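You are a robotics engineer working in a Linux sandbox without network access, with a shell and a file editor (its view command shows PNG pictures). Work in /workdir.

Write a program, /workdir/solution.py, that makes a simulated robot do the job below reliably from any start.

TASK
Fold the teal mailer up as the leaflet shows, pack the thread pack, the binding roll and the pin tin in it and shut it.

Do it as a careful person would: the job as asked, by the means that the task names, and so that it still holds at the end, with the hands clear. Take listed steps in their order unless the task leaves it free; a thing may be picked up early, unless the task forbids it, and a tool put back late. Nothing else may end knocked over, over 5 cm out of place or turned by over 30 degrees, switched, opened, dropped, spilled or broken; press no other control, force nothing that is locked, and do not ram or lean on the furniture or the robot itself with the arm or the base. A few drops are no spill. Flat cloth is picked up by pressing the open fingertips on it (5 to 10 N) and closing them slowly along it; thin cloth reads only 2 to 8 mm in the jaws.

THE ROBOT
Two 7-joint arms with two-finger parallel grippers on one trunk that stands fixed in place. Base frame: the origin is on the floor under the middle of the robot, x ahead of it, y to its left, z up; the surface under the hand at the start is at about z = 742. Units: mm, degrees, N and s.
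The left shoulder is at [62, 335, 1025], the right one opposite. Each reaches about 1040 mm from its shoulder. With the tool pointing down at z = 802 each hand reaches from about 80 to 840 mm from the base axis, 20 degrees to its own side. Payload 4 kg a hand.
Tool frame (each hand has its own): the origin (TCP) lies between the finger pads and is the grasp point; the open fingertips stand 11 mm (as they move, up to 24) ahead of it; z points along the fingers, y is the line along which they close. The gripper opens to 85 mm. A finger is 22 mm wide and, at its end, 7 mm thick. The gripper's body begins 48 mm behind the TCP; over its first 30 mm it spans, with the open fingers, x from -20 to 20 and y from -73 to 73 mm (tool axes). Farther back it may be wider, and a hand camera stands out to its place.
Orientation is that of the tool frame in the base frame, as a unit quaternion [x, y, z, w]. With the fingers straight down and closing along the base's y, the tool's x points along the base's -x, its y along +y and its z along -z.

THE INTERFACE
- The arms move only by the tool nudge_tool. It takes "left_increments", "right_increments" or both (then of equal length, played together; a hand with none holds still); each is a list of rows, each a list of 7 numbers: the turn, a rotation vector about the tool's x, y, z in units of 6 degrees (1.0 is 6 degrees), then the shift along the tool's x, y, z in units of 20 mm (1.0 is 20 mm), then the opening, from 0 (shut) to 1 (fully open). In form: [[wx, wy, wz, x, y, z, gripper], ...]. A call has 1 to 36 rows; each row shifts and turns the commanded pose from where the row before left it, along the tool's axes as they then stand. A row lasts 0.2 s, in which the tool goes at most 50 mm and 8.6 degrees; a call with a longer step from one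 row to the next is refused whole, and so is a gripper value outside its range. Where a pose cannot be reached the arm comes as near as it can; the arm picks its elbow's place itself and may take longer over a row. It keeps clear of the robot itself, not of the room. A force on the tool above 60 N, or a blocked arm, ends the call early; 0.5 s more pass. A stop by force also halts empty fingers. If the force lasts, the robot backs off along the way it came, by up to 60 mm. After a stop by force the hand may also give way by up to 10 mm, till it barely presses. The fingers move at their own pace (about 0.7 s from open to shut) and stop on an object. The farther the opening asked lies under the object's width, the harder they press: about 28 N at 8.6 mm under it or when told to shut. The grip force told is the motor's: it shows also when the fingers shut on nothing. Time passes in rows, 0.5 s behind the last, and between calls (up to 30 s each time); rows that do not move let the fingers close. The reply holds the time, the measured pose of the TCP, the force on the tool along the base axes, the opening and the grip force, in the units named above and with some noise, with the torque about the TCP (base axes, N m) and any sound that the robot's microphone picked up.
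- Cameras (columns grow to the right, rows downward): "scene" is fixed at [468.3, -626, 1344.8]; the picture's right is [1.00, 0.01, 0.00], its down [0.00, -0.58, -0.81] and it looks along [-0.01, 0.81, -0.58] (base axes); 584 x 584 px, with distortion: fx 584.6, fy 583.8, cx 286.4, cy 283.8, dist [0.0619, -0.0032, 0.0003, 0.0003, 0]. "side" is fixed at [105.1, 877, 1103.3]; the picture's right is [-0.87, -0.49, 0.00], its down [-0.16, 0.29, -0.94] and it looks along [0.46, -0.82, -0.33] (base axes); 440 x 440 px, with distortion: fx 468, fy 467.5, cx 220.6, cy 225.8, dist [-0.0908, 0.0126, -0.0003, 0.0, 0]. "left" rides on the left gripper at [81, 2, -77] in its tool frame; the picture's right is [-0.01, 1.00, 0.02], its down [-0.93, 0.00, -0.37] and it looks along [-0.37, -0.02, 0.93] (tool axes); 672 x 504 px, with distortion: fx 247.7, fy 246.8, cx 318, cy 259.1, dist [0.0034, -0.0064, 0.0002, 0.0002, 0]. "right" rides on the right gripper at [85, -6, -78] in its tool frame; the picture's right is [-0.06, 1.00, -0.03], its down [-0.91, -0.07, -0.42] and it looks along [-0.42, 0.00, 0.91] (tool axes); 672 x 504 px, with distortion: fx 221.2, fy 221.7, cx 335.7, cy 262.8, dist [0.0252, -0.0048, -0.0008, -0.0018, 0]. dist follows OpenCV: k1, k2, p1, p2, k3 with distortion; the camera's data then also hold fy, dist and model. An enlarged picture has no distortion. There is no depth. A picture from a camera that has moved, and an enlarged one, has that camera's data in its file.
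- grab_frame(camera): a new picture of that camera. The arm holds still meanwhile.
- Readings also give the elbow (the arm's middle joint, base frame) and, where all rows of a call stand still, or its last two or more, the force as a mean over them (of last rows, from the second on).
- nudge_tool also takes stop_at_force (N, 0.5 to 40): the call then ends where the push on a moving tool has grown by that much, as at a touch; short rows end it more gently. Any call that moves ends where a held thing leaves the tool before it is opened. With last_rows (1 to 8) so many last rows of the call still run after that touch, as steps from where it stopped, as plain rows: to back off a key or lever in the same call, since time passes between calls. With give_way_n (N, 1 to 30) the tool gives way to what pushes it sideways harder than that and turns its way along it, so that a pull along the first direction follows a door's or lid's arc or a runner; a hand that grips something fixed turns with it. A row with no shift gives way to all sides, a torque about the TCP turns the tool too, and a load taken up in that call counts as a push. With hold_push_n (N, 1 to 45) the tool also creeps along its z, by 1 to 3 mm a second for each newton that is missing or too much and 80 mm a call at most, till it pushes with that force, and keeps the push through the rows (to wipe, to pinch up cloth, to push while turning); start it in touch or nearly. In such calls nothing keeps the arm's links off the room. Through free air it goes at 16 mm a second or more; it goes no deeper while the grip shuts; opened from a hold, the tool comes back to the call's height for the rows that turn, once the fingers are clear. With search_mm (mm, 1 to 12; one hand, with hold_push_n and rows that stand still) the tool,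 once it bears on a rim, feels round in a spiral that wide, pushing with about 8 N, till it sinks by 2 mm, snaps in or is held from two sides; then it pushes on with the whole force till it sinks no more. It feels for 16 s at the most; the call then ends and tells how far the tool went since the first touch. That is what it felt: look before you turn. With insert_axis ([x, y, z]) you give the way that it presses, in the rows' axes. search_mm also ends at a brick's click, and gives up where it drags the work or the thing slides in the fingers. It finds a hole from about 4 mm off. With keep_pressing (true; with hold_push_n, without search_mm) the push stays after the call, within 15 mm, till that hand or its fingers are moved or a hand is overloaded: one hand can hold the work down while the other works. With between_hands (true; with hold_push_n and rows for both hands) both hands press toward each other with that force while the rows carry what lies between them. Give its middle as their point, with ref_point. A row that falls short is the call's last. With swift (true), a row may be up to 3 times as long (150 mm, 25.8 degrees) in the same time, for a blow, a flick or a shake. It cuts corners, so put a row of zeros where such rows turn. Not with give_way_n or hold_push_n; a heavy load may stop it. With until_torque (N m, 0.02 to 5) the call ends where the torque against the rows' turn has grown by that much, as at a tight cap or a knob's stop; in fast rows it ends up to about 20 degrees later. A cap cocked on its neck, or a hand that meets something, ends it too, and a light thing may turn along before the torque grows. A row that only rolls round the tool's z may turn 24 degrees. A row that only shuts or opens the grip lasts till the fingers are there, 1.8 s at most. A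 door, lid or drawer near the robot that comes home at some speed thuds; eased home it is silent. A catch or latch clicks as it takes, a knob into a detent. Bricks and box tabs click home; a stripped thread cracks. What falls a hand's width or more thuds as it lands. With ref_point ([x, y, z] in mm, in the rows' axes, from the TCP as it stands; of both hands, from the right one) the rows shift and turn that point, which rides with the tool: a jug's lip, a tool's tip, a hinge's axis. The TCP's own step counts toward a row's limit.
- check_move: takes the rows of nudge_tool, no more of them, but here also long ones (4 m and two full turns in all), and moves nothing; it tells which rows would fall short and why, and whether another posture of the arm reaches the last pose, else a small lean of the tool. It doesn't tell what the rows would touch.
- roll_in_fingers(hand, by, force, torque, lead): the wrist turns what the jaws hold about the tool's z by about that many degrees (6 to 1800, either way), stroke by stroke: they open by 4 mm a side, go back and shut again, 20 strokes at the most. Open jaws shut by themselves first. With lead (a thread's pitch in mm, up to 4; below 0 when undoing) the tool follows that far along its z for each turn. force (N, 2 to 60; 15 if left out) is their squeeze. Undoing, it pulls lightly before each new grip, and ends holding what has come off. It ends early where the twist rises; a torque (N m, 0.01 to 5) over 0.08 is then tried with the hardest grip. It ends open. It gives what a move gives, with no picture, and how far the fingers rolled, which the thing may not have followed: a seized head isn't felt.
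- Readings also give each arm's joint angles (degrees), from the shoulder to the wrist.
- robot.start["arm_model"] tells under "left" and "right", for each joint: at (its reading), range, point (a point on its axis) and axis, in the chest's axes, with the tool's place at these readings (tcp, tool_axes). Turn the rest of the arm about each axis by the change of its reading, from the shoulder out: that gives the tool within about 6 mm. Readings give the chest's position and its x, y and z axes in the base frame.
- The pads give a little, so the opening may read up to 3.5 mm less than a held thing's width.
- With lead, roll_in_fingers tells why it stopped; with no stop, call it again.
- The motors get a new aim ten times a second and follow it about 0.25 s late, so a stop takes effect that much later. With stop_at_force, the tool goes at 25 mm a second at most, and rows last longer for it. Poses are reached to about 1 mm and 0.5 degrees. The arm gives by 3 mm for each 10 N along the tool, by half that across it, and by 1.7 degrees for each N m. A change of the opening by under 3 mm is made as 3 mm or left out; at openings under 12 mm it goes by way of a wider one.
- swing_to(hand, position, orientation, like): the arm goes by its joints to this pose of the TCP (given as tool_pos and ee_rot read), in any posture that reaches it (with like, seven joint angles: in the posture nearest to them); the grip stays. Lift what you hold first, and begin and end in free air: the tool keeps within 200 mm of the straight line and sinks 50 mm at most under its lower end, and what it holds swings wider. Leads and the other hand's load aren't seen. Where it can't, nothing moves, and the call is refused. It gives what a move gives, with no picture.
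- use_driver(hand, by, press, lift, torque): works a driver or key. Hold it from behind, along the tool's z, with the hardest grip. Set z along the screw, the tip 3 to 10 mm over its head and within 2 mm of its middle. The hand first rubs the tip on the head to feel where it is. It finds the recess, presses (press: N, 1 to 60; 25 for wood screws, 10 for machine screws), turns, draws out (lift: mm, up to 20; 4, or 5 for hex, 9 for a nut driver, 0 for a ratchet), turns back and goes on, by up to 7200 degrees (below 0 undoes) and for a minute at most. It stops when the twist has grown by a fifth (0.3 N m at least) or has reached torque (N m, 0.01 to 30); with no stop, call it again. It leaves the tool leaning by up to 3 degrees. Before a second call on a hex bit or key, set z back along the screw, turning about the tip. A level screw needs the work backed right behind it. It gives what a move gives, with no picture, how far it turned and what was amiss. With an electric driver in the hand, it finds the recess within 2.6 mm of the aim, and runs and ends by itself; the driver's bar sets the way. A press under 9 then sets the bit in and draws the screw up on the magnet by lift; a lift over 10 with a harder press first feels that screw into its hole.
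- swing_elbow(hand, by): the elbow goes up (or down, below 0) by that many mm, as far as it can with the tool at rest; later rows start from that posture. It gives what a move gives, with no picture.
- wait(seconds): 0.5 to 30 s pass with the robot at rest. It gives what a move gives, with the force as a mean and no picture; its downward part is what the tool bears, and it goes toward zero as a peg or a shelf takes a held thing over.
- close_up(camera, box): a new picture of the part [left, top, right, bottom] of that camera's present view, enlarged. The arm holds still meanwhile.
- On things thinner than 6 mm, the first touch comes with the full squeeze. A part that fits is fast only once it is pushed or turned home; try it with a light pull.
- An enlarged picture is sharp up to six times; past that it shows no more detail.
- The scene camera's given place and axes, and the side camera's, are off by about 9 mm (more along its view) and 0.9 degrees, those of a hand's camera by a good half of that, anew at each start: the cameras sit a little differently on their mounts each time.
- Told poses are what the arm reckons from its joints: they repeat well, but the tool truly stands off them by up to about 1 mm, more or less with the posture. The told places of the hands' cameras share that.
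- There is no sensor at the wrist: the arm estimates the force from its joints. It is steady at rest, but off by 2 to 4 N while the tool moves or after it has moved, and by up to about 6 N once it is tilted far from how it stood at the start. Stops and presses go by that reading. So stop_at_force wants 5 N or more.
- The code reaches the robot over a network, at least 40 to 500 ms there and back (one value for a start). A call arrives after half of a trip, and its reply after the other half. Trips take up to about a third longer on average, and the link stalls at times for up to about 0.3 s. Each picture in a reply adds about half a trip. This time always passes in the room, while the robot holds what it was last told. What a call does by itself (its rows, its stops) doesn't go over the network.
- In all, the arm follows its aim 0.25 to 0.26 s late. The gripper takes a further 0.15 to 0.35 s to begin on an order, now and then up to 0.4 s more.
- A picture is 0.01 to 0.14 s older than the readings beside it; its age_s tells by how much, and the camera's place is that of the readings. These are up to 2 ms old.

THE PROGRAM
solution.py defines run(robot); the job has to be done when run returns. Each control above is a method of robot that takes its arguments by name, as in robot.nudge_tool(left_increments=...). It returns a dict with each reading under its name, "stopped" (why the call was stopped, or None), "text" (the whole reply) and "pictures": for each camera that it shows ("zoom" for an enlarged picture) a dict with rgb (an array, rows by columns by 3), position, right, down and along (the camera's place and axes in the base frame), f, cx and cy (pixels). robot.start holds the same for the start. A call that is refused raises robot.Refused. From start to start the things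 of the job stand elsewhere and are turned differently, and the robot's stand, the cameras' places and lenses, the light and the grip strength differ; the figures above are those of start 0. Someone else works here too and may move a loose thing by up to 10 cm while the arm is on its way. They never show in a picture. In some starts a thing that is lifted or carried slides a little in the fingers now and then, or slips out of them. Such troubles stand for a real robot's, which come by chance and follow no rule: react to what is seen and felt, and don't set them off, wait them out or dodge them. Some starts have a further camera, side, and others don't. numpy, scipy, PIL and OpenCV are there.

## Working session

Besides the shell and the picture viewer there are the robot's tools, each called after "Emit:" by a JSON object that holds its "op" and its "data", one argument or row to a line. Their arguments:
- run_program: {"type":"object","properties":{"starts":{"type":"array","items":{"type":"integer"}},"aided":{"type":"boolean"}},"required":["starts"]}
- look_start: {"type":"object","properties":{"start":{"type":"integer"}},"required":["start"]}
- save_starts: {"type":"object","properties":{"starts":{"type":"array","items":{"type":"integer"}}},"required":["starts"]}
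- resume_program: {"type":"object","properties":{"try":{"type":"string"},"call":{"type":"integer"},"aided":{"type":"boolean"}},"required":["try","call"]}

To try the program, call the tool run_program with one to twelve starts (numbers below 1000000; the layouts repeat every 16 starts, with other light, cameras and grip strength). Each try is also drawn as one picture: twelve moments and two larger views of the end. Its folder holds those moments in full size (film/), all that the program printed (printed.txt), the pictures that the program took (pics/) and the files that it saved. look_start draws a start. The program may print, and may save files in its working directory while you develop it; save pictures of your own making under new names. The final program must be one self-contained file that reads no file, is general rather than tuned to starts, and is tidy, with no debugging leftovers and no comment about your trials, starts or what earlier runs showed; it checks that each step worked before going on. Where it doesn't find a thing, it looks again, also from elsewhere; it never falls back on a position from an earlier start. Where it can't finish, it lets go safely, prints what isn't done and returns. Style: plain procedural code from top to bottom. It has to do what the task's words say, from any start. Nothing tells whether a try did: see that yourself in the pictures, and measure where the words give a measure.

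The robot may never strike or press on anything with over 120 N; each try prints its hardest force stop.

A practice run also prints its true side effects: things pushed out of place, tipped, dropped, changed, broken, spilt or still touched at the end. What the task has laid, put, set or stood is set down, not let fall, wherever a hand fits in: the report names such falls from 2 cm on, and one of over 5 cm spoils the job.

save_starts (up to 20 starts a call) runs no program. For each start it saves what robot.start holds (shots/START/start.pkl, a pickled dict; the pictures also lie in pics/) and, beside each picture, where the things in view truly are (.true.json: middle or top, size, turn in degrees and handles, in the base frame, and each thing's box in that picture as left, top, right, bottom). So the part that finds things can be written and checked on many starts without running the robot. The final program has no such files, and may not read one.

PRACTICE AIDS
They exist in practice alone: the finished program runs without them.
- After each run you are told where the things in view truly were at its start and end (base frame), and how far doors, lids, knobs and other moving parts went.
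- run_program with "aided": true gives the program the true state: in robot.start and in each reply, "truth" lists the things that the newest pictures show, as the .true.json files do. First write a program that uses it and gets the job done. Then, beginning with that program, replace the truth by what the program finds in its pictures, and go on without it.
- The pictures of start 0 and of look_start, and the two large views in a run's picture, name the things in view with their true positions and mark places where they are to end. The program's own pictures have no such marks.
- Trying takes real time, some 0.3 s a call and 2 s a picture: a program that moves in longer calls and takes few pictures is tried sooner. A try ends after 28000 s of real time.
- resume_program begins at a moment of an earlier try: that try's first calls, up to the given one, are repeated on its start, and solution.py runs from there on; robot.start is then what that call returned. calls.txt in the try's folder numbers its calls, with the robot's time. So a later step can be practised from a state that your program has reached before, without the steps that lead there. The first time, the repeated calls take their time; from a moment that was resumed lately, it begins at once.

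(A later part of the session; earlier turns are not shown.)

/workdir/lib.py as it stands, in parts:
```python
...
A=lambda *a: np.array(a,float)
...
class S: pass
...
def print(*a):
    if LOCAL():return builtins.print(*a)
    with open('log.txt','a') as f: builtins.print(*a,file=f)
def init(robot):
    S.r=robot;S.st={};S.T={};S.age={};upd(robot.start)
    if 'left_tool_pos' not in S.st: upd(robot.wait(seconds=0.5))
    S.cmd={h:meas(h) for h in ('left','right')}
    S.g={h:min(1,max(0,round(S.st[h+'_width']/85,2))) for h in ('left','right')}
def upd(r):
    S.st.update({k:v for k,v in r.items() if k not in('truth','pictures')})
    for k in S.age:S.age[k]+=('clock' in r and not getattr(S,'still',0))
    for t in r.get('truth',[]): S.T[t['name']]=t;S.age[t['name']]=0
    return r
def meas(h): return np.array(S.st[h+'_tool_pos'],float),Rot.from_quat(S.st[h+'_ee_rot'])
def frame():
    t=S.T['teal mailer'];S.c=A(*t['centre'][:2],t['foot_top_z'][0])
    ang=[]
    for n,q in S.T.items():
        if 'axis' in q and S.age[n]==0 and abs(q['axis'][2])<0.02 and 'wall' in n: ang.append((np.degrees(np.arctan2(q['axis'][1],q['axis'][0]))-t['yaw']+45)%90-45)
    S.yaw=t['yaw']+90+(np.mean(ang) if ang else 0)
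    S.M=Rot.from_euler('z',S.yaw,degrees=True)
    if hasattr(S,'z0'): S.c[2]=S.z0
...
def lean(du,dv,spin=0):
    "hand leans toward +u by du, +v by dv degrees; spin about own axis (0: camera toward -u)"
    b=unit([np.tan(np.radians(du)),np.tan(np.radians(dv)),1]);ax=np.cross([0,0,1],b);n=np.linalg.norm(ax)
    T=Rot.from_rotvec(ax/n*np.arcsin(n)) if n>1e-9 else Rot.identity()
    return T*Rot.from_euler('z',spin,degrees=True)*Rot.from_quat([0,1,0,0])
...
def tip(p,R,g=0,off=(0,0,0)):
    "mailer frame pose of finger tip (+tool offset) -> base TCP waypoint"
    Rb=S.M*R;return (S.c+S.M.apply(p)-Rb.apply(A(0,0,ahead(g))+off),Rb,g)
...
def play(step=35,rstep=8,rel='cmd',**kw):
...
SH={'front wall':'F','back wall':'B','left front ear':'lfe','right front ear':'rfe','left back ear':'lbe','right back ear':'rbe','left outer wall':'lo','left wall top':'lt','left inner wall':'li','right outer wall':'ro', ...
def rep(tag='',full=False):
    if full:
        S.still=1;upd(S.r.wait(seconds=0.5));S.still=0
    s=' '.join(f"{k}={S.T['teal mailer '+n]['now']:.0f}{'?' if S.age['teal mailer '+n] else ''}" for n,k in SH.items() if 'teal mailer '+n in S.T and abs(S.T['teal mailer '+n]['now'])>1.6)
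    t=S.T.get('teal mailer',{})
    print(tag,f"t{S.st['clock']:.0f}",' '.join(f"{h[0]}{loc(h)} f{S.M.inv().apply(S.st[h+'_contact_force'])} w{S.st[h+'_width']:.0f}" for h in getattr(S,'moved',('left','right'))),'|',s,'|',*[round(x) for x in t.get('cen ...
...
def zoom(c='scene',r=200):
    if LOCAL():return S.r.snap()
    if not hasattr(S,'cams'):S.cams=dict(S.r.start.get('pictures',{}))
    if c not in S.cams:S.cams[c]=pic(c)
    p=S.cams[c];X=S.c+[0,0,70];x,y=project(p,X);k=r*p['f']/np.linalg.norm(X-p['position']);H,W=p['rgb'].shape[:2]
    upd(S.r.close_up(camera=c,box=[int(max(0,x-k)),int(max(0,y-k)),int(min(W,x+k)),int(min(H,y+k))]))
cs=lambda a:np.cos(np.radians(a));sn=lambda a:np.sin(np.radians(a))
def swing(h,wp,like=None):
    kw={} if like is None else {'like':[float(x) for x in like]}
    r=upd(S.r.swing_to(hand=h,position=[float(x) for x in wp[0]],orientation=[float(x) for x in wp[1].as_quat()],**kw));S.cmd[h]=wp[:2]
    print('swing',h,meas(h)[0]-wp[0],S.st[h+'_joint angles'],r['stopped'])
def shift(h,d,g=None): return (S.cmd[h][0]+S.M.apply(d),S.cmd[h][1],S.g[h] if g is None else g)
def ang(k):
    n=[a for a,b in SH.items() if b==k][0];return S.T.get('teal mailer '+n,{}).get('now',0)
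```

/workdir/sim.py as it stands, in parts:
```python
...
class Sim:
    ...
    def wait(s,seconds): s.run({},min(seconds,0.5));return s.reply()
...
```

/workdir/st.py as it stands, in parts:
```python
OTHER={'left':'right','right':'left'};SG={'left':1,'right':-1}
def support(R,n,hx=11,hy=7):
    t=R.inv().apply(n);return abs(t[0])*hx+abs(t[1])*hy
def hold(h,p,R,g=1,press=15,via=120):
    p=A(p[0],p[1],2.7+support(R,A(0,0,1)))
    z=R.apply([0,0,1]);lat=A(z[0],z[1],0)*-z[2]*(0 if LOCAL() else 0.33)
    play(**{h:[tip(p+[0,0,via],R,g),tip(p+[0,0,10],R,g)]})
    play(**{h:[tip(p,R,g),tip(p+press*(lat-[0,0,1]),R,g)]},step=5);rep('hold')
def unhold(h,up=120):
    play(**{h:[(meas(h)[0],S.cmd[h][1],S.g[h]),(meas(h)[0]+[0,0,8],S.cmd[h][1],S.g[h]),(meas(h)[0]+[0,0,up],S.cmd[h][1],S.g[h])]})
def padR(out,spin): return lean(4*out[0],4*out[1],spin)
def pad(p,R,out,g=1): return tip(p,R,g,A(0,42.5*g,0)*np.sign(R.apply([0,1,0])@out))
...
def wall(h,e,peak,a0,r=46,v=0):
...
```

```bash
cd /workdir
cat >> st.py <<'E'
def pinch_lift(h,hinge,out,L,spin,to=30,press=5,gap=6,slide=10,via=80):
    def P(r,z,w,ph,dz=0):
        R=lean(ph*out[0],ph*out[1],spin);return pad(hinge+out*r+[0,0,z+dz],R,out,w/85)
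    play(**{h:[P(L+gap,via,85,2.5),P(L+gap,12,85,2.5)]})
    w1=85-gap-3
    W=[P(L+gap,3,85,2.5),P(L+gap,0,85,2.5,-press),P(L+gap,0,85,2.5,-press)]+[P(L-1.5,0,w1,2.5,-press)]*3
    for a in np.arange(3,to+1,3):
        w=w1-slide*a/30;W.append(P((L-1.5)*cs(a),L*sn(a),w,-np.degrees(np.arcsin((L*sn(a)-2.7)/w)),-press+7*sn(a)*0.8))
    play(**{h:W});rep('plift');
    return P
def let_go(h,up=60):
    play(**{h:[shift(h,[0,0,4],1),shift(h,[0,0,7],1),shift(h,[0,0,9],1),shift(h,[0,0,up],1)]})
E
cat > e1.py <<'E'
def run(robot):
    init(robot);frame()
    swing('right',tip(A(-60,-120,200),lean(0,0,-90),1),[30,30,0,90,0,60,0])
    swing('left',tip(A(100,150,200),lean(0,0,90),1),[20,20,0,90,0,70,70])
    for to in (12,12,36):
        frame();pinch_lift('right',A(-59,-30,0),A(-1,0,0),59.5,-90,to,via=30)
        if to>20:zoom('side',200)
        let_go('right',30);rep('',1)
    play(right=[tip(A(0,-190,80),lean(0,0,180),1)])
    for to in (12,12,36):
        frame();pinch_lift('right',A(0,-163.8,0),A(0,-1,0),57.2,180,to,via=30)
        let_go('right',30);rep('',1)
    for to in (12,12,36):
        frame();pinch_lift('left',A(232.5,0,0),A(1,0,0),53,90,to,via=30)
        if to>20:zoom('side',300)
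        let_go('left',30);rep('',1)
    play(left=[tip(A(0,190,80),lean(0,0,180),1)])
    for to in (12,12,36):
        frame();pinch_lift('left',A(0,163.8,0),A(0,1,0),57.2,180,to,via=30)
        if to>20:zoom('side',300)
        let_go('left',30);rep('',1)
    hold('left',(30,40),lean(0,40,90),g=0,press=8,via=100);frame()
    out=A(-1,0,0);R=padR(out,-90);P=lambda r,z:pad(A(-59,-30,0)+out*r+[0,0,z],R,out)
    play(right=[P(70,80),P(70,4)])
    play(right=[P(57*cs(a),57*sn(a)-10) for a in (15,25,35,45,55,65,75)]);rep('up')
    play(right=[P(60,45),P(60,100)]);rep('',1)
    R=lean(-15,0,-90)
    def W(a,r=46,dz=0):
        n=A(sn(a),0,cs(a));return tip(A(-(59+r*cs(a)),-30,1.35+r*sn(a)+dz)-n*(1.35+support(R,n)),R,0)
    play(right=[W(20,70,80),W(20,70,-10)])
    for pk in (130,142,154,166):
        play(right=[W(a) for a in np.linspace(35,pk,11)]);rep('peak',1)
        if pk>150:zoom('side',200)
        play(right=[W(a) for a in np.linspace(pk,40,7)]);rep('rest',1)
E
./mk st.py e1.py; ./loc - 'exec(open("e1.py").read());run(r)' | tail -50
```

```text
swing right [ 0.  0. -0.] [0, 0, 0, 0, 0, 0, 0] None
swing left [ 0.  0. -0.] [0, 0, 0, 0, 0, 0, 0] None
plift t5 r[-80.4 -30.    7.9] f[-1.1 -0.   8.7] w72 | F=12 | 438 127 735 -90 0
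 t7 r[-79.4 -30.   38.4] f[ 0. -0. -0.] w85 |  | 440 127 735 -90 0
plift t10 r[-80.4 -30.    7.9] f[-1.1 -0.   8.7] w72 | F=12 | 441 127 735 -90 0
 t12 r[-79.4 -30.   38.4] f[ 0. -0. -0.] w85 |  | 443 127 735 -90 0
plift t17 r[-76.5 -30.   21.9] f[ 3.3  0.  10.1] w64 | F=39 | 445 128 735 -90 0
 t19 r[-74.8 -30.   53.2] f[ 0. -0. -0.] w85 | F=15 | 452 128 735 -90 0
plift t25 r[  -0.  -183.9    7.8] f[-0.  -3.2  8.7] w73 | F=15 rt=5 ri=7 | 452 128 735 -90 0
 t27 r[   0.  -182.    38.2] f[ 0.  0. -0.] w85 | F=15 | 453 131 735 -90 0
plift t31 r[  -0.  -183.9    7.8] f[-0.  -3.2  8.7] w73 | F=15 rt=5 ri=7 | 453 131 735 -90 0
 t33 r[   0.  -182.    38.2] f[ 0.  0. -0.] w85 | F=15 | 453 134 735 -90 0
plift t38 r[  -0.  -180.8   21.3] f[-0.  -0.3 10.1] w64 | F=15 rt=8 ri=30 | 453 134 735 -90 0
 t40 r[  -0.  -177.5   52.6] f[ 0.  0. -0.] w85 | F=15 ri=10 | 454 143 735 -90 0
plift t45 l[247.8   0.    7.2] f[1.8 0.  8.4] w73 | F=15 ri=10 tk=12 | 453 143 735 -90 0
 t46 l[246.6  -0.   37.7] f[-0. -0. -0.] w85 | F=15 ri=10 | 451 143 735 -90 0
plift t50 l[247.8  -0.    7.2] f[ 1.8 -0.   8.4] w73 | F=15 ri=10 tk=12 | 450 143 735 -90 0
 t52 l[246.6  -0.   37.7] f[-0. -0. -0.] w85 | F=15 ri=10 | 447 143 735 -90 0
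plift t57 l[244.8   0.   19.7] f[-1.1  0.   9.4] w64 | F=15 ri=10 tk=39 | 446 143 735 -90 0
 t59 l[242.4  -0.   51.5] f[-0. -0. -0.] w85 | F=15 ri=10 tk=15 | 441 143 735 -90 0
plift t65 l[ -0.  183.8   7.7] f[-0.   2.9  8.7] w73 | F=15 lt=5 li=7 ri=10 tk=15 | 441 143 735 -90 0
 t67 l[  0.  182.   38.2] f[ 0. -0. -0.] w85 | F=15 ri=10 tk=15 | 441 139 735 -90 0
plift t71 l[ -0.  183.8   7.7] f[-0.   2.9  8.7] w73 | F=15 lt=5 li=7 ri=10 tk=15 | 441 139 735 -90 0
 t72 l[  0.  182.   38.2] f[ 0. -0. -0.] w85 | F=15 ri=10 tk=15 | 442 136 735 -90 0
   off left [-0.1  1.5  3.9] 2.4 [0, 0, 0, 0, 0, 0, 0]
plift t78 l[ -0.  181.6  20.1] f[-0.1  3.1  8.2] w64 | F=15 lt=11 li=24 ri=10 tk=15 | 442 135 735 -90 0
 t79 l[ -0.2 179.9  49.2] f[-0.4  5.  -7.1] w85 | F=15 li=7 ri=10 tk=15 | 442 129 735 -90 0
hold t85 l[30.  40.   9.7] f[-0.   0.2 16.6] w-0 | F=15 li=7 ri=10 tk=15 | 442 129 735 -90 0
up t90 r[-32.5 -30.   49. ] f[-2.3 -0.1  1.9] w85 | F=74 li=7 ri=10 tk=15 | 443 129 735 -89 0
 t92 r[-76.6 -30.  103. ] f[-0.  0. -0.] w85 | F=37 li=7 ri=10 tk=15 | 443 129 735 -89 0
   ! ['front wall/right_fol1 9', 'right front ear/right outer wall 2', 'base/left front ear 4', 'base/right front ear 4', 'left front ear/left outer wall 2']
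peak t96 r[-35.5 -30.3  40.3] f[-4.  -0.7  0.5] w-0 | F=126 li=7 ri=10 tk=15 | 445 128 735 -89 0
   ! ['base/left front ear 4', 'base/right front ear 4', 'left front ear/left outer wall 2', 'right front ear/right outer wall 2', 'front wall/right_fol1 2']
rest t99 r[-98.8 -30.   25.5] f[ 0. -0.  0.] w0 | F=69 li=7 ri=10 tk=15 | 445 128 735 -89 0
   ! ['front wall/right_fol1 1', 'right front ear/right outer wall 16', 'base/left front ear 70', 'base/right front ear 70', 'left front ear/left outer wall 16']
peak t102 r[-29.3 -30.3  36.9] f[-8.3 -0.9  8.5] w-0 | F=131 lfe=-3 rfe=-3 li=7 ri=10 tk=15 | 447 127 735 -87 0
   ! ['base/left front ear 66', 'base/right front ear 66', 'left front ear/left outer wall 14', 'right front ear/right outer wall 14', 'front wall/right_fol1 1']
rest t104 r[-98.8 -30.   25.5] f[0. 0. 0.] w0 | F=73 li=7 ri=10 tk=15 | 447 127 735 -87 0
   ! ['front wall/right_fol1 1', 'base/left front ear 199', 'base/right front ear 199', 'left front ear/left outer wall 22', 'right front ear/right outer wall 22']
peak t108 r[-26.1 -30.   35. ] f[-15.3  -0.4  23.2] w-0 | F=133 lfe=-4 rfe=-4 li=7 ri=10 tk=15 | 449 127 735 -86 0
   ! ['base/left front ear 190', 'base/right front ear 190', 'left front ear/left outer wall 19', 'right front ear/right outer wall 19', 'front wall/right_fol1 1']
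rest t110 r[-98.8 -30.   25.5] f[ 0. -0.  0.] w0 | F=74 li=7 ri=10 tk=15 | 449 127 735 -86 0
   ! ['front wall/right_fol1 1', 'base/left front ear 340', 'base/right front ear 340', 'left front ear/left outer wall 25', 'right front ear/right outer wall 25']
peak t113 r[-25.1 -29.2  33.4] f[-21.8   0.7  40.9] w-1 | F=134 lfe=-5 rfe=-5 li=7 ri=10 tk=15 | 450 127 735 -86 0
   ! ['base/left front ear 325', 'base/right front ear 325', 'left front ear/left outer wall 21', 'right front ear/right outer wall 21', 'front wall/right_fol1 0']
rest t116 r[-98.8 -30.   25.5] f[ 0. -0.  0.] w0 | F=74 li=7 ri=10 tk=15 | 451 127 735 -86 0
```

Emit:
{"op": "run_program", "data": {
  "starts": [9,41],
  "aided": true
}}

```text
start 9: the program ran to its end; ended at 174 s after 80 calls; force stops 0; side effects: kit is still touched; picture: runs/014_start9/film.png
truly, at the start (base frame, mm): teal mailer middle [437.0, 127.0, 735.0], turned -90.0 degrees; thread pack middle [554.0, -288.0, 750.0], turned -147.0 degrees; teal mailer inside top [441.0, 127.0, 737.0], turned -90.0 degrees; binding roll middle [571.0, -364.0, 752.0], turned -133.0 degrees; pin tin middle [522.0, -218.0, 748.0], turned -62.0 degrees; teal mailer back wall middle [526.0, 128.0, 735.0], turned to -0.0 degrees (shut 90.0, open 0.0); teal mailer right back ear middle [524.0, 7.0, 735.0], turned to 0.0 degrees (shut 90.0, open 0.0); order tray middle [567.0, -289.0, 740.0], turned -164.0 degrees; teal mailer lid middle [612.0, 128.0, 735.0], turned to -0.0 degrees (shut 90.0, open 0.0); teal mailer right lid wing middle [614.0, 19.0, 735.0], turned to 0.0 degrees (shut 90.0, open 0.0); teal mailer right outer wall middle [437.0, -1.0, 735.0], turned to -0.0 degrees (shut 90.0, open 0.0); teal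 mailer right wall top middle [437.0, -34.0, 735.0], turned to 0.0 degrees (shut 90.0, open 0.0); teal mailer tuck flap middle [696.0, 128.0, 735.0], turned to -0.0 degrees (shut 90.0, open 0.0); teal mailer left back ear middle [524.0, 249.0, 735.0], turned to 0.0 degrees (shut 90.0, open 0.0); teal mailer right inner wall middle [437.0, -66.0, 735.0], turned to 0.0 degrees (shut 90.0, open 0.0); teal mailer left lid wing middle [613.0, 237.0, 735.0], turned to 0.0 degrees (shut 90.0, open 0.0)
truly, at the end (base frame, mm): teal mailer middle [434.0, 130.0, 735.0], turned -90.0 degrees; thread pack middle [554.0, -288.0, 750.0], turned -147.0 degrees; teal mailer inside top [438.0, 130.0, 737.0], turned -90.0 degrees; binding roll middle [571.0, -364.0, 752.0], turned -133.0 degrees; pin tin middle [522.0, -218.0, 748.0], turned -62.0 degrees; teal mailer front wall middle [346.0, 130.0, 736.0], turned to 0.7 degrees (shut 90.0, open 0.0); teal mailer left outer wall middle [435.0, 258.0, 735.0], turned to 0.0 degrees (shut 90.0, open 0.0); teal mailer back wall middle [523.0, 130.0, 735.0], turned to 0.0 degrees (shut 90.0, open 0.0); teal mailer left back ear middle [522.0, 251.0, 735.0], turned to 0.0 degrees (shut 90.0, open 0.0); teal mailer right front ear middle [347.0, 9.0, 736.0], turned to -0.0 degrees (shut 90.0, open 0.0); teal mailer left wall top middle [435.0, 291.0, 735.0], turned to 0.4 degrees (shut 90.0, open 0.0); teal mailer left front ear middle [347.0, 251.0, 736.0], turned to -0.0 degrees (shut 90.0, open 0.0); teal mailer left inner wall middle [435.0, 323.0, 735.0], turned to 0.1 degrees (shut 90.0, open 0.0); teal mailer right outer wall middle [434.0, 2.0, 735.0], turned to -0.0 degrees (shut 90.0, open 0.0); teal mailer lid middle [610.0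, 130.0, 735.0], turned to -0.0 degrees (shut 90.0, open 0.0); teal mailer left lid wing middle [611.0, 238.0, 735.0], turned to 0.0 degrees (shut 90.0, open 0.0)
truly, parts that move: teal mailer back wall turns from 90 (shut) to 0 (open) degrees: -0 at the start, -0 to -0 on the way, 0 at the end; teal mailer right back ear turns from 90 (shut) to 0 (open) degrees: 0 at the start, 0 to 0 on the way, 0 at the end; teal mailer lid turns from 90 (shut) to 0 (open) degrees: -0 at the start, -0 to -0 on the way, -0 at the end; teal mailer right lid wing turns from 90 (shut) to 0 (open) degrees: 0 at the start, 0 to 0 on the way, 0 at the end; teal mailer right outer wall turns from 90 (shut) to 0 (open) degrees: -0 at the start, -0 to -0 on the way, -0 at the end; teal mailer right wall top turns from 90 (shut) to 0 (open) degrees: 0 at the start, 0 to 6.2 on the way, 0 at the end; teal mailer tuck flap turns from 90 (shut) to 0 (open) degrees: -0 at the start, -0 to 0.6 on the way, 0.1 at the end; teal mailer left back ear turns from 90 (shut) to 0 (open) degrees: 0 at the start, 0 to 0 on the way, 0 at the end

start 41: the program ran to its end; ended at 184 s after 80 calls; force stops 0; side effects: kit is still touched; picture: runs/014_start41/film.png
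truly, at the start (base frame, mm): teal mailer middle [437.0, 127.0, 735.0], turned -90.0 degrees; thread pack middle [554.0, -288.0, 750.0], turned -147.0 degrees; teal mailer inside top [441.0, 127.0, 737.0], turned -90.0 degrees; binding roll middle [571.0, -364.0, 752.0], turned -133.0 degrees; pin tin middle [522.0, -218.0, 748.0], turned -62.0 degrees; teal mailer back wall middle [526.0, 128.0, 735.0], turned to -0.0 degrees (shut 90.0, open 0.0); teal mailer left back ear middle [524.0, 249.0, 735.0], turned to 0.0 degrees (shut 90.0, open 0.0); teal mailer lid middle [612.0, 128.0, 735.0], turned to -0.0 degrees (shut 90.0, open 0.0); teal mailer left outer wall middle [437.0, 255.0, 735.0], turned to -0.0 degrees (shut 90.0, open 0.0); teal mailer left lid wing middle [613.0, 237.0, 735.0], turned to 0.0 degrees (shut 90.0, open 0.0); teal mailer left wall top middle [436.0, 288.0, 735.0], turned to 0.0 degrees (shut 90.0, open 0.0); teal mailer left inner wall middle [436.0, 320.0, 735.0], turned to 0.0 degrees (shut 90.0, open 0.0); teal mailer right back ear middle [524.0, 7.0, 735.0], turned to 0.0 degrees (shut 90.0, open 0.0); teal mailer front wall middle [349.0, 127.0, 735.0], turned to 0.0 degrees (shut 90.0, open 0.0); teal mailer left front ear middle [349.0, 248.0, 735.0], turned to -0.0 degrees (shut 90.0, open 0.0); teal mailer right lid wing middle [614.0, 19.0, 735.0], turned to 0.0 degrees (shut 90.0, open 0.0)
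truly, at the end (base frame, mm): teal mailer middle [444.0, 124.0, 735.0], turned -90.0 degrees; thread pack middle [554.0, -288.0, 750.0], turned -147.0 degrees; teal mailer inside top [448.0, 124.0, 737.0], turned -90.0 degrees; binding roll middle [571.0, -364.0, 752.0], turned -133.0 degrees; pin tin middle [522.0, -218.0, 748.0], turned -62.0 degrees; teal mailer front wall middle [356.0, 124.0, 736.0], turned to 0.6 degrees (shut 90.0, open 0.0); teal mailer left outer wall middle [444.0, 252.0, 735.0], turned to 0.0 degrees (shut 90.0, open 0.0); teal mailer back wall middle [533.0, 124.0, 735.0], turned to 0.0 degrees (shut 90.0, open 0.0); teal mailer left back ear middle [531.0, 245.0, 735.0], turned to 0.0 degrees (shut 90.0, open 0.0); teal mailer right front ear middle [357.0, 3.0, 736.0], turned to -0.0 degrees (shut 90.0, open 0.0); teal mailer left wall top middle [444.0, 285.0, 735.0], turned to 0.0 degrees (shut 90.0, open 0.0); teal mailer left front ear middle [357.0, 245.0, 736.0], turned to -0.0 degrees (shut 90.0, open 0.0); teal mailer left inner wall middle [444.0, 317.0, 735.0], turned to 0.0 degrees (shut 90.0, open 0.0); teal mailer right outer wall middle [444.0, -4.0, 735.0], turned to -0.0 degrees (shut 90.0, open 0.0); teal mailer left lid wing middle [621.0, 233.0, 735.0], turned to 0.0 degrees (shut 90.0, open 0.0); teal mailer lid middle [620.0, 124.0, 735.0], turned to -0.0 degrees (shut 90.0, open 0.0)
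truly, parts that move: teal mailer back wall turns from 90 (shut) to 0 (open) degrees: -0 at the start, -0 to -0 on the way, 0 at the end; teal mailer left back ear turns from 90 (shut) to 0 (open) degrees: 0 at the start, 0 to 0 on the way, 0 at the end; teal mailer lid turns from 90 (shut) to 0 (open) degrees: -0 at the start, -0 to -0 on the way, -0 at the end; teal mailer left outer wall turns from 90 (shut) to 0 (open) degrees: -0 at the start, -0 to -0 on the way, 0 at the end; teal mailer left lid wing turns from 90 (shut) to 0 (open) degrees: 0 at the start, 0 to 0 on the way, 0 at the end; teal mailer left wall top turns from 90 (shut) to 0 (open) degrees: 0 at the start, 0 to 6 on the way, 0 at the end; teal mailer left inner wall turns from 90 (shut) to 0 (open) degrees: 0 at the start, 0 to 5.6 on the way, 0 at the end; teal mailer right back ear turns from 90 (shut) to 0 (open) degrees: 0 at the start, 0 to 0 on the way, 0 at the end
```

```bash
cd /workdir && for d in runs/014*; do D=$d ./last; done
```

```text
runs/014_start41
swing right [-0.2 -0.3  0.1] [27.9, 29.2, -28.5, 91.3, 15.1, 63.4, 29.8] None
swing left [-0.1 -0.4  0.5] [6.8, 28.2, 0.9, 88.3, -0.6, 63.6, 84.2] None
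plift t16 r[-78.4 -28.7   7.3] f[1.1 0.8 4.7] w74 |  | 437 128 735 -90 0
 t20 r[-79.8 -30.3  38. ] f[-0.7  2.1 -0.2] w85 |  | 436 127 735 -90 0
   ! ['stopped in row 10 (right hand): the held thing left the tool; the commanded pose is now the measured one']
plift t25 r[-77.8 -28.9   6.8] f[-0.7  1.4 -1. ] w70 |  | 437 127 735 -90 0
 t28 r[-76.8 -29.2  41.6] f[ 0.5  2.1 -1.6] w85 |  | 437 127 735 -90 0
plift t35 r[-75.1 -29.7  19. ] f[2.5 2.2 3.5] w65 |  | 433 128 735 -90 0
 t39 r[-74.6 -30.2  52.7] f[ 0.8  2.1 -0.1] w85 |  | 435 128 735 -90 0
plift t48 r[   1.6 -182.7    7.1] f[-0.3 -2.6  6.5] w74 | rt=6 ri=5 | 434 128 735 -90 0
 t51 r[   0.5 -182.3   37.2] f[0.9 2.3 1.4] w85 |  | 434 129 735 -90 0
plift t56 r[   1.3 -182.4    7.1] f[-0.9 -1.7  5.3] w74 | rt=6 ri=6 | 435 129 735 -90 0
 t60 r[   0.2 -182.3   37.3] f[ 0.3  0.9 -0.4] w85 |  | 435 130 735 -90 0
   ! ['stopped in row 17 (right hand): the held thing left the tool; the commanded pose is now the measured one']
plift t66 r[   1.1 -179.2   17.1] f[1.2 0.6 0.8] w66 |  | 435 132 735 -90 0
 t69 r[   0.9 -176.3   52.3] f[ 1.   0.7 -2.3] w85 |  | 435 132 735 -90 0
plift t75 l[246.7  -0.6   6.6] f[0.1 2.4 2.1] w74 |  | 435 132 735 -90 0
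 t79 l[246.2  -0.4  38.2] f[ 0.1  0.9 -0.9] w85 |  | 435 132 735 -90 0
plift t83 l[246.1  -1.4   6.6] f[-0.7  0.6  3. ] w73 |  | 436 132 735 -90 0
 t87 l[245.7  -0.6  38. ] f[-0.9  0.7  0.4] w85 |  | 438 132 735 -90 0
plift t94 l[245.   -1.1  17.7] f[-1.8  0.8  4.3] w64 |  | 445 132 735 -90 0
 t98 l[241.9  -0.   52.1] f[ 0.2  0.3 -1. ] w85 |  | 444 132 735 -90 0
plift t106 l[  0.2 181.6   6.8] f[-0.3  2.1  5. ] w73 | lt=5 li=5 | 444 130 735 -90 0
 t110 l[ -0.5 181.8  38.7] f[ 0.2  1.3 -0.8] w85 |  | 444 129 735 -90 0
plift t115 l[  0.2 181.9   6.7] f[-0.6  2.9  4.4] w73 | lt=6 li=6 | 444 127 735 -90 0
 t118 l[ -0.6 180.8  39. ] f[ 0.6  2.  -0.5] w85 |  | 444 127 735 -90 0
   ! ['stopped in row 15 (left hand): the held thing left the tool; the commanded pose is now the measured one']
plift t124 l[  0.2 180.4  13. ] f[0.1 1.9 2.1] w68 |  | 444 124 735 -90 0
 t128 l[  0.2 178.8  48.3] f[-1.2  1.6 -0.8] w85 |  | 444 124 735 -90 0
hold t134 l[29.6 40.   9.1] f[-2.5  3.5 18.2] w0 |  | 444 124 735 -90 0
up t141 r[-32.5 -29.7  47.3] f[ 1.   2.2 -1. ] w85 |  | 444 124 735 -90 0
 t144 r[-78.  -30.  101.9] f[-1.6  0.6 -1. ] w85 |  | 444 124 735 -90 0
peak t151 r[-34.2 -30.   39.5] f[-1.   0.6 -0.8] w0 |  | 444 124 735 -90 0
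rest t156 r[-99.6 -30.4  24.7] f[-0.2  1.6 -0.4] w0 |  | 444 124 735 -90 0
peak t161 r[-26.4 -30.   32.2] f[-1.2  0.6 -1.5] w0 |  | 444 124 735 -90 0
rest t164 r[-99.7 -29.7  24.6] f[ 1.   1.1 -1.8] w0 |  | 444 124 735 -90 0
peak t169 r[-19.6 -29.9  23.3] f[-2.1  3.3 -0.8] w0 |  | 444 124 735 -90 0
rest t174 r[-99.8 -30.1  24.3] f[ 0.2  2.6 -1.3] w0 |  | 444 124 735 -90 0
peak t179 r[-15.5 -29.7  13.2] f[-1.1  1.6 -0.6] w0 |  | 444 124 735 -90 0
rest t184 r[-99.6 -30.   24.9] f[ 1.3  0.4 -0.3] w0 |  | 444 124 735 -90 0

runs/014_start9
swing right [ 0.2  0.1 -0.6] [27.4, 29.6, -29.3, 91.0, 15.6, 63.8, 29.4] None
swing left [0.2 0.4 0.1] [6.3, 28.2, 0.1, 88.5, 0.0, 63.2, 83.8] None
plift t15 r[-78.8 -28.9   7.1] f[ 1.  -0.4  3.6] w74 |  | 437 128 735 -90 0
 t18 r[-79.7 -30.2  38.4] f[ 0.2  1.7 -0.4] w85 |  | 436 128 735 -90 0
plift t23 r[-77.9 -28.9   7. ] f[1.9 1.2 4. ] w72 |  | 435 128 735 -90 0
 t26 r[-79.4 -30.1  38.3] f[ 1.   0.8 -0.5] w85 |  | 434 127 735 -90 0
plift t32 r[-76.6 -29.7  20.3] f[2.2 1.9 3.8] w66 |  | 429 127 735 -90 0
 t36 r[-75.  -29.9  53.2] f[ 2.1  0.  -2.4] w85 |  | 431 127 735 -90 0
plift t44 r[   0.9 -181.9    6.9] f[0.1 0.5 7.1] w73 | rt=6 ri=5 | 431 129 735 -90 0
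 t47 r[  -0.  -181.9   38. ] f[-0.1  1.2  1.4] w85 |  | 431 129 735 -90 0
plift t52 r[   1.2 -182.5    6.9] f[ 1.3 -2.5  6.7] w72 | rt=6 ri=6 | 431 131 735 -90 0
 t55 r[  -0.5 -182.1   38.3] f[-0.4  2.6 -0.4] w85 |  | 431 131 735 -90 0
   ! ['stopped in row 15 (right hand): the held thing left the tool; the commanded pose is now the measured one']
plift t61 r[   0.5 -180.1   15.1] f[ 1.9 -1.4  2.2] w68 |  | 430 134 735 -90 0
 t64 r[   0.6 -177.9   50. ] f[ 0.6  0.4 -1.5] w85 |  | 430 134 735 -90 0
   ! ['stopped in row 10 (left hand): the held thing left the tool; the commanded pose is now the measured one']
plift t70 l[248.1  -0.3   7. ] f[ 0.5 -1.8  0.4] w72 |  | 430 134 735 -90 0
 t73 l[247.   -0.6  41.7] f[-0.3 -1.4  0.8] w85 |  | 430 134 735 -90 0
   ! ['stopped in row 10 (left hand): the held thing left the tool; the commanded pose is now the measured one']
plift t79 l[247.2  -0.1   6.7] f[ 2.2 -0.4  2.2] w72 |  | 430 134 735 -90 0
 t82 l[246.2   0.1  41. ] f[-1.  -1.   0.3] w85 |  | 430 134 735 -90 0
plift t88 l[244.8  -0.3  17.4] f[-1.4 -0.1  5.6] w66 |  | 435 133 735 -90 0
 t92 l[241.9   0.   51.5] f[-1.5 -2.3  0.7] w85 |  | 434 133 735 -90 0
   ! ['stopped in row 10 (left hand): the held thing left the tool; the commanded pose is now the measured one']
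plift t101 l[  1.4 179.8   6.7] f[-4.7 -0.5  4.2] w73 |  | 435 131 735 -90 0
 t104 l[  1.1 179.5  40.4] f[-0.4 -2.4 -1.3] w85 |  | 435 131 735 -90 0
plift t108 l[  0.8 182.8   7.1] f[-0.8  1.4  8.5] w74 | lt=6 li=6 | 435 130 735 -90 0
 t111 l[  0.1 182.1  37.2] f[-0.1 -0.6 -0.9] w85 |  | 435 130 735 -90 0
   ! ['stopped in row 17 (left hand): the held thing left the tool; the commanded pose is now the measured one']
plift t118 l[  0.7 180.8  14.3] f[-0.2  0.4  4.4] w66 |  | 434 130 735 -90 0
 t122 l[  0.7 178.4  49.8] f[ 0.8 -0.6  0.5] w85 |  | 434 130 735 -90 0
hold t128 l[29.8 40.2  9. ] f[-4.6  0.4 21.6] w0 |  | 434 130 735 -90 0
up t134 r[-31.3 -30.1  46.9] f[-1.   0.6  1.9] w85 |  | 434 130 735 -90 0
 t137 r[-77.3 -29.8 102. ] f[0.4 1.9 0.2] w85 |  | 434 130 735 -90 0
peak t144 r[-34.1 -29.8  39.2] f[-0.9  1.2  3.2] w0 |  | 434 130 735 -90 0
rest t148 r[-99.2 -29.5  25.1] f[-1.4  2.1  2. ] w0 |  | 434 130 735 -90 0
peak t152 r[-25.5 -30.5  32.5] f[-2.1  3.6  2.6] w0 |  | 434 130 735 -90 0
rest t156 r[-99.1 -29.8  24.8] f[-0.1  2.3  2.9] w0 |  | 434 130 735 -90 0
peak t160 r[-19.1 -30.3  23.1] f[-2.7  2.   4.9] w0 |  | 434 130 735 -90 0
rest t165 r[-99.1 -30.   24.7] f[0.8 0.7 2.4] w0 |  | 434 130 735 -90 0
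peak t169 r[-15.1 -29.9  13.1] f[-1.1  0.3  2. ] w0 |  | 434 130 735 -90 0
rest t174 r[-98.9 -29.7  24.9] f[-0.1  0.7  3.5] w0 |  | 434 130 735 -90 0
```

```bash
cd /workdir && ls runs; cat runs/011*/log.txt | cut -c1-170 | head -50; sed -n '/^def run/,$p' runs/011*/solution.py | head -50; cat runs/012*/log.txt | cut -c1-170
```

```text
002_start7
003_start4
004_start9
005_start9
006_start9
007_start9
008_start9
009_start9
010_start9
011_start9
012_start9
013_start25
013_start9
014_start41
014_start9
[437. 127. 734.] 0.0
 t29 l[ 21.1 -45.6   5.8] f[-9.8  5.2 35.6] w86 |  | 437 127 735 -90 0
('pad', -4, 9, 4) t32 r[-73.1 -45.1   2.2] f[-10.2   0.7   3.7] w86 |  | 438 127 735 -90 0
    up t34 r[-70.4 -45.7  15.1] f[-7.3  0.6 -2.5] w85 | F=12 | 439 127 735 -90 0
('pad', -4, 9, 8) t38 r[-74.1 -45.1   2. ] f[-9.9 -0.5  3.1] w86 |  | 440 127 735 -90 0
    up t39 r[-72.2 -45.2  15.1] f[-10.5   0.2  -2.4] w86 | F=13 | 440 127 735 -90 0
('pad', -4, 6, 4) t44 r[-74.8 -45.3   2.2] f[-6.3  0.8  2.7] w86 |  | 440 127 735 -90 0
    up t45 r[-72.9 -45.5  15.7] f[-9.5  2.3 -4.7] w85 | F=13 | 440 127 735 -90 0
('pad', -4, 12, 4) t49 r[-73.4 -44.6   1.9] f[-13.5   0.2   3.4] w86 |  | 441 127 735 -90 0
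    up t51 r[-71.1 -44.7  14.4] f[-13.3   0.3  -1.4] w86 | F=12 | 442 127 735 -90 0
('shut', 0, 6, 4) t58 r[-128.3  -45.1   -0.6] f[-9.2  1.5  2.8] w0 |  | 442 127 735 -90 0
    up t59 r[-121.5  -45.2   15.4] f[-0.4  0.9  0.9] w0 |  | 442 127 735 -90 0
('shut', 0, 9, 4) t63 r[-128.3  -45.1   -0.4] f[-13.2  -1.9   4.6] w0 |  | 442 127 735 -90 0
    up t65 r[-126.7  -45.1   11.8] f[-8.7  2.5 -2.9] w0 | F=12 | 442 127 735 -90 0
('shut', 5, 9, 4) t69 r[-128.2  -45.9    0.5] f[-10.7  -0.7   4.2] w0 |  | 442 127 735 -90 0
    up t72 r[-117.4  -45.7   15.8] f[0.1 1.4 0. ] w0 |  | 442 127 735 -90 0
('shut', 15, 9, 4) t77 r[-128.5  -45.1    2.5] f[-11.4  -0.3   5.9] w0 |  | 442 127 735 -90 0
    up t79 r[-117.9  -45.3   17.1] f[ 0.1 -0.4  0.2] w0 |  | 442 127 735 -90 0
('open', 0, 9, 4) t84 r[-128.1  -45.2    0.3] f[-12.3   1.6   6.2] w42 |  | 442 127 735 -90 0
    up t85 r[-126.9  -45.2   11.4] f[-10.4   1.9  -2.2] w42 | F=11 | 442 127 735 -90 0
   ! ['right hand out of reach, approached as far as the arm can: row 8 (row 8: the arm would meet the other arm; short by 16.0 mm and 1.0 degrees)']
   off right [-40.4 -20.7 -10.9] 3.3 [44.5, 54.3, -19.2, 76.5, 21.0, 50.9, -59.7]
   off right [-36.6 -17.8   3.1] 5.1 [52.9, 53.2, -4.1, 78.5, 7.8, 45.2, -51.6]
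(0, 0) t95 r[-37.8 -54.4   2.2] f[-20.6  -4.   13. ] w0 | F=1 lfe=1 rfe=1 lbe=1 rt=1 ri=1 rw=1? | 433 210 735 -78 0
   off right [-27.5 -25.6 -19.7] 5.7 [63.0, 49.7, 5.5, 88.9, 14.4, 32.9, -62.2]
   off right [-26.9 -24.3   1.5] 5.4 [62.9, 49.8, 5.4, 89.0, 14.7, 32.3, -62.5]
(-20, 0) t98 r[-33.2 -63.4   3.7] f[-1.  -8.5 10.4] w0 | F=1 lfe=1 rfe=1 lbe=1 rt=1 ri=1 rw=1? | 438 205 735 -77 0
   off right [-28.2 -16.6  -2.3] 2.3 [93.6, 55.4, 29.4, 105.4, 73.1, 18.7, -139.2]
   off right [-28.3 -16.8   2.3] 2.5 [93.7, 57.4, 29.3, 105.2, 76.7, 18.4, -144.2]
(-45, 0) t103 r[-31.2 -56.3   9.1] f[-5.3  0.2 11.2] w0 | F=1 lfe=1 rfe=1 lbe=1? rt=1 ri=1 rw=1? | 440 209 735 -77 0
   off right [-45.  -12.1   1.4] 4.5 [30.6, 55.1, -40.1, 85.6, 41.9, 44.1, -73.0]
   off right [-39.1 -10.4  11.2] 6.5 [31.9, 55.4, -37.1, 87.3, 44.0, 39.6, -75.4]
(0, -10) t108 r[-37.8 -47.   11.4] f[-23.1   3.   18.7] w0 | F=1 lfe=1 rfe=1 lbe=1? rt=1 ri=1 rw=1 | 439 208 735 -77 0
   off right [-45.3  -9.6   4.7] 4.8 [23.6, 54.3, -42.4, 93.1, 41.8, 31.4, -69.2]
   off right [-38.6  -8.5  14. ] 6.1 [25.0, 54.7, -39.1, 94.1, 43.3, 27.3, -70.9]
(0, -20) t111 r[-37.  -45.4  15.1] f[-20.5   6.3  19.6] w0 | F=1 lfe=1 rfe=1 lbe=1? rt=1 ri=1 rw=1 | 439 208 735 -77 0
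   off right [-28.9 -16.7  -1.7] 2.8 [8.0, 62.0, -50.3, 99.0, 40.3, 18.0, -58.0]
   off right [-28.6 -17.3   1. ] 2.3 [7.3, 65.6, -51.1, 98.1, 43.3, 18.1, -58.9]
(0, -35) t114 r[-31.  -55.9   3.5] f[-2.2  0.5  6.6] w0 | F=1 lfe=1 rfe=1 lbe=1? rt=1 ri=1 rw=1 | 439 208 735 -77 0
   off right [-29.2 -17.7  -2.2] 2.2 [-1.3, 71.3, -57.8, 101.4, 44.1, 13.5, -52.8]
   off right [-28.1 -18.1   1.6] 2.2 [-0.8, 73.1, -56.1, 101.1, 44.7, 11.6, -51.8]
(0, -45) t117 r[-30.6 -56.8   4.9] f[-1.1 -1.6  6.9] w0 | F=1 lfe=1 rfe=1 lbe=1? rt=1 ri=1 rw=1 | 439 209 735 -77 0
161.08435153961182
def run(robot):
    t0=time.time()
    init(robot);upd(robot.wait(seconds=0.5));frame();print(S.c,S.yaw)
    RL=lean(25,0,180);play(left=[shift('left',[0,0,15]),tip(A(20,-45,12),RL,1),tip(A(20,-45,-10),RL,1)],step=5);rep()
    def attempt(kind,du,push,st):
        frame()
        if kind=='pad':
            RR=lean(du,0,-90);off=-A(0,42.5,0)*np.sign(RR.apply([0,1,0])[0]);g=1
        else:
            RR=lean(du,0,180);off=A(11,0,0);g=0 if kind=='shut' else 0.5
        P=lambda u,z: tip(A(u,-45,z),RR,g,off)
        play(right=[P(-126,15)],step=20)
        play(right=[P(-125,3),P(-124,-2),P(-119,-1.5),P(-118.5+push/2,-1.5),P(-118.5+push,-1.5)],step=20);rep((kind,du,push,st))
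        play(right=[P(-59-(59.5-push)*cs(a),(59.5-push)*sn(a)) for a in range(st,17,st)],step=40);rep('    up')
        if ang('F')<5 and S.age['teal mailer front wall']:rep('    ',1)
        play(right=[P(-126,15)],step=20)
    for a in (('pad',-4,9,4),('pad',-4,9,8),('pad',-4,6,4),('pad',-4,12,4),('shut',0,6,4),('shut',0,9,4),('shut',5,9,4),('shut',15,9,4),('open',0,9,4)):
        attempt(*a)
    play(left=[shift('left',[0,100,150])]);frame()
    for du,dv in ((0,0),(-20,0),(-45,0),(0,-10),(0,-20),(0,-35),(0,-45)):
        RR=lean(du,dv,180)
        play(right=[tip(A(0,-45,25),RR,0)],step=20)
        play(right=[tip(A(0,-45,11*sn(-du)+6*sn(-dv)-1),RR,0)],step=6);rep((du,dv))
    print(time.time()-t0)cat: 'runs/012*/log.txt': No such file or directory
```

```bash
cd /workdir
cat > e1.py <<'E'
def attempt(h,k,hinge,out,L,kind,ln,down,push,spins):
    frame()
    if kind=='pinch':
        def P(r,z,w,ph,dz=0):
            R=lean(ph*out[0],ph*out[1],spins[0]);return pad(hinge+out*r+[0,0,z+dz],R,out,w/85)
        w0=L+6+4
        play(**{h:[P(L+6,25,w0,3),P(L+6,4,w0,3),P(L+6,0,w0,3,-down/2),P(L+6,0,w0,3,-down)]+[P(L-2,0,w0-12,3,-down)]*3+[P((L-2)*cs(a),L*sn(a),w0-12-(3 if a>7 else 0),-np.degrees(np.arcsin((L*sn(a)-2.7)/(w0-12))),-down+5*sn(a)) for a in(4,8,12,16)]})
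    else:
        if kind=='pad':
            R=lean(ln*out[0],ln*out[1],spins[0]);P=lambda r,z:pad(hinge+out*r+[0,0,z],R,out,0.6)
        else:
            R=lean(ln*out[0],ln*out[1],spins[1]);P=lambda r,z:tip(hinge+out*(r+11)+[0,0,z],R,0.3)
        play(**{h:[P(L+8,25),P(L+8,4),P(L+7,-down),P(L+1,-down),P(L-push/2,-down),P(L-push,-down),P(L-push,-down)]+[P((L-push)*cs(a),L*sn(a)) for a in (0,4,8,12,16)]})
    if S.age.get('teal mailer '+[a for a,b in SH.items() if b==k[0]][0],1):S.still=1;upd(S.r.wait(seconds=0.5));S.still=0
    print(h[0],kind,ln,down,push,'->',round(sum(ang(x) for x in k)),'f',S.M.inv().apply(S.st[h+'_contact_force']).round(),'rot',S.M.inv().apply(np.degrees((meas(h)[1]*S.cmd[h][1].inv()).as_rotvec())),'w',S.st[h+'_width'])
    if kind=='pinch':let_go(h,30)
    else:play(**{h:[P(L+8,15),P(L+8,25)]})
V=[('pad',4,1.5,8),('pad',4,5,13),('pad',12,5,13),('pad',6,10,18),('pinch',0,14,0)]
V2=[('side',0,4,13),('side',3,8,18)]
def run(robot):
    init(robot);frame()
    swing('right',tip(A(-60,-120,200),lean(0,0,-90),1),[30,30,0,90,0,60,0])
    swing('left',tip(A(0,150,200),lean(0,40,90),1),[20,20,0,90,0,70,70])
    hold('left',(35,0),lean(20,35,90),g=0,press=16)
    for v in V*2+V2*2:attempt('right',['F'],A(-59,-25,0),A(-1,0,0),59.5,*v,(-90,0))
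    play(right=[tip(A(-60,-120,100),lean(0,0,-90),1)])
    unhold('left');play(left=[tip(A(-60,100,150),lean(0,0,90),1)]);frame()
    hold('right',(35,0),lean(10,-40,-90),g=0,press=16)
    for v in V*2:attempt('left',['F'],A(-59,25,0),A(-1,0,0),59.5,*v,(90,180))
E
./mk st.py e1.py; ./loc - 'exec(open("e1.py").read());run(r)' | cut -c1-200| tail -50
```

```text
swing right [ 0.  0. -0.] [0, 0, 0, 0, 0, 0, 0] None
swing left [ 0.  0. -0.] [0, 0, 0, 0, 0, 0, 0] None
hold t4 l[35.2  0.  10.5] f[ 0.5  0.2 32.9] w-1 |  | 437 127 735 -90 0
r pad 4 1.5 8 -> 17 f [-11.  -1.   3.] rot [0.  0.6 0.3] w 51.476248067400086
r pad 4 5 13 -> 20 f [-14.  -1.   4.] rot [0.  0.8 0.4] w 51.61655153636958
r pad 12 5 13 -> 21 f [-14.  -1.   4.] rot [0.  0.8 0.4] w 51.61653437352667
r pad 6 10 18 -> 23 f [-16.  -2.   6.] rot [0.1 0.9 0.4] w 51.701924522669295
r pinch 0 14 0 -> 20 f [-8.  0. 27.] rot [-0.1 -1.1 -0.2] w 56.00415600183244
r pad 4 1.5 8 -> 22 f [-10.  -1.   3.] rot [-0.   0.5  0. ] w 51.440725589045755
r pad 4 5 13 -> 21 f [-14.  -1.   4.] rot [0.  0.7 0.3] w 51.60877773172997
r pad 12 5 13 -> 23 f [-13.  -1.   4.] rot [0.  0.7 0.3] w 51.554465203506766
r pad 6 10 18 -> 25 f [-15.  -1.   6.] rot [0.1 0.8 0.4] w 51.674173678950424
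r pinch 0 14 0 -> 22 f [-8.  0. 27.] rot [-0.1 -1.1 -0.2] w 55.94124779217436
r side 0 4 13 -> 25 f [-13.  -1.   5.] rot [0.  0.3 0.3] w 25.51368493259846
r side 3 8 18 -> 26 f [-16.  -2.   6.] rot [0.1 0.4 0.5] w 25.494732146281535
r side 0 4 13 -> 26 f [-14.  -1.   6.] rot [0.  0.4 0.3] w 25.524910894141023
r side 3 8 18 -> 27 f [-16.  -2.   7.] rot [0.1 0.4 0.5] w 25.500576743149672
hold t72 r[35.1 -0.  10.4] f[ 0.1 -0.3 32.9] w-0 | F=7 | 477 131 735 -83 0
l pad 4 1.5 8 -> 24 f [-7.  1.  2.] rot [-0.   0.3 -0.2] w 51.3172621215562
l pad 4 5 13 -> 22 f [-14.   1.   5.] rot [-0.   0.7 -0.4] w 51.593782855966815
l pad 12 5 13 -> 26 f [-11.   1.   4.] rot [-0.   0.6 -0.3] w 51.49292530715097
l pad 6 10 18 -> 27 f [-15.   2.   6.] rot [-0.1  0.7 -0.4] w 51.655758243100905
l pinch 0 14 0 -> 23 f [-8. -0. 27.] rot [ 0.1 -1.1  0.2] w 55.895574106605984
l pad 4 1.5 8 -> 24 f [-9.  0.  3.] rot [ 0.   0.4 -0. ] w 51.38017381186596
l pad 4 5 13 -> 22 f [-14.   1.   5.] rot [-0.   0.7 -0.4] w 51.61265840535188
l pad 12 5 13 -> 26 f [-11.   1.   4.] rot [-0.   0.6 -0.3] w 51.48902983652138
l pad 6 10 18 -> 27 f [-15.   2.   6.] rot [-0.1  0.7 -0.4] w 51.655863345452744
l pinch 0 14 0 -> 23 f [-8. -0. 27.] rot [ 0.1 -1.1  0.2] w 55.88204476367033
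   off left [ -2.4   3.4 -11.9] 3.9 [0, 0, 0, 0, 0, 0, 0]
```

```bash
cd /workdir && python3 - <<'E'
s=open('e1.py').read()
s=s.replace("in(4,8,12,16)","in(4,8,12)").replace("in (0,4,8,12,16)","in (0,4,8,12)")
s=s[:s.index("def run")]+'''def series(h,vs,v0,spins,R):
    o=OTHER[h];hold(o,(35,0),R,g=0,press=16)
    for v in vs:
        attempt(h,['F'],A(-59,v0,0),A(-1,0,0),59.5,*v,spins);frame()
        if S.c[0]>S.c0[0]+8:
            play(**{h:[shift(h,[-20,0,0])],o:[shift(o,[-20,0,0])]});unhold(o,20);frame();hold(o,(35,0),R,g=0,press=16,via=20)
def run(robot):
    init(robot);frame();S.c0=S.c
    swing('right',tip(A(-60,-120,200),lean(0,0,-90),1),[30,30,0,90,0,60,0])
    swing('left',tip(A(0,150,200),lean(0,40,90),1),[20,20,0,90,0,70,70])
    series('right',V*2+V2*2,-25,(-90,0),lean(20,35,90))
    play(right=[tip(A(-60,-120,100),lean(0,0,-90),1)])
    unhold('left');play(left=[tip(A(-60,100,150),lean(0,0,90),1)]);frame()
    series('left',V*2,25,(90,180),lean(10,-40,-90))
'''
open('e1.py','w').write(s)
E
./mk st.py e1.py
```

```text
(no output)
```

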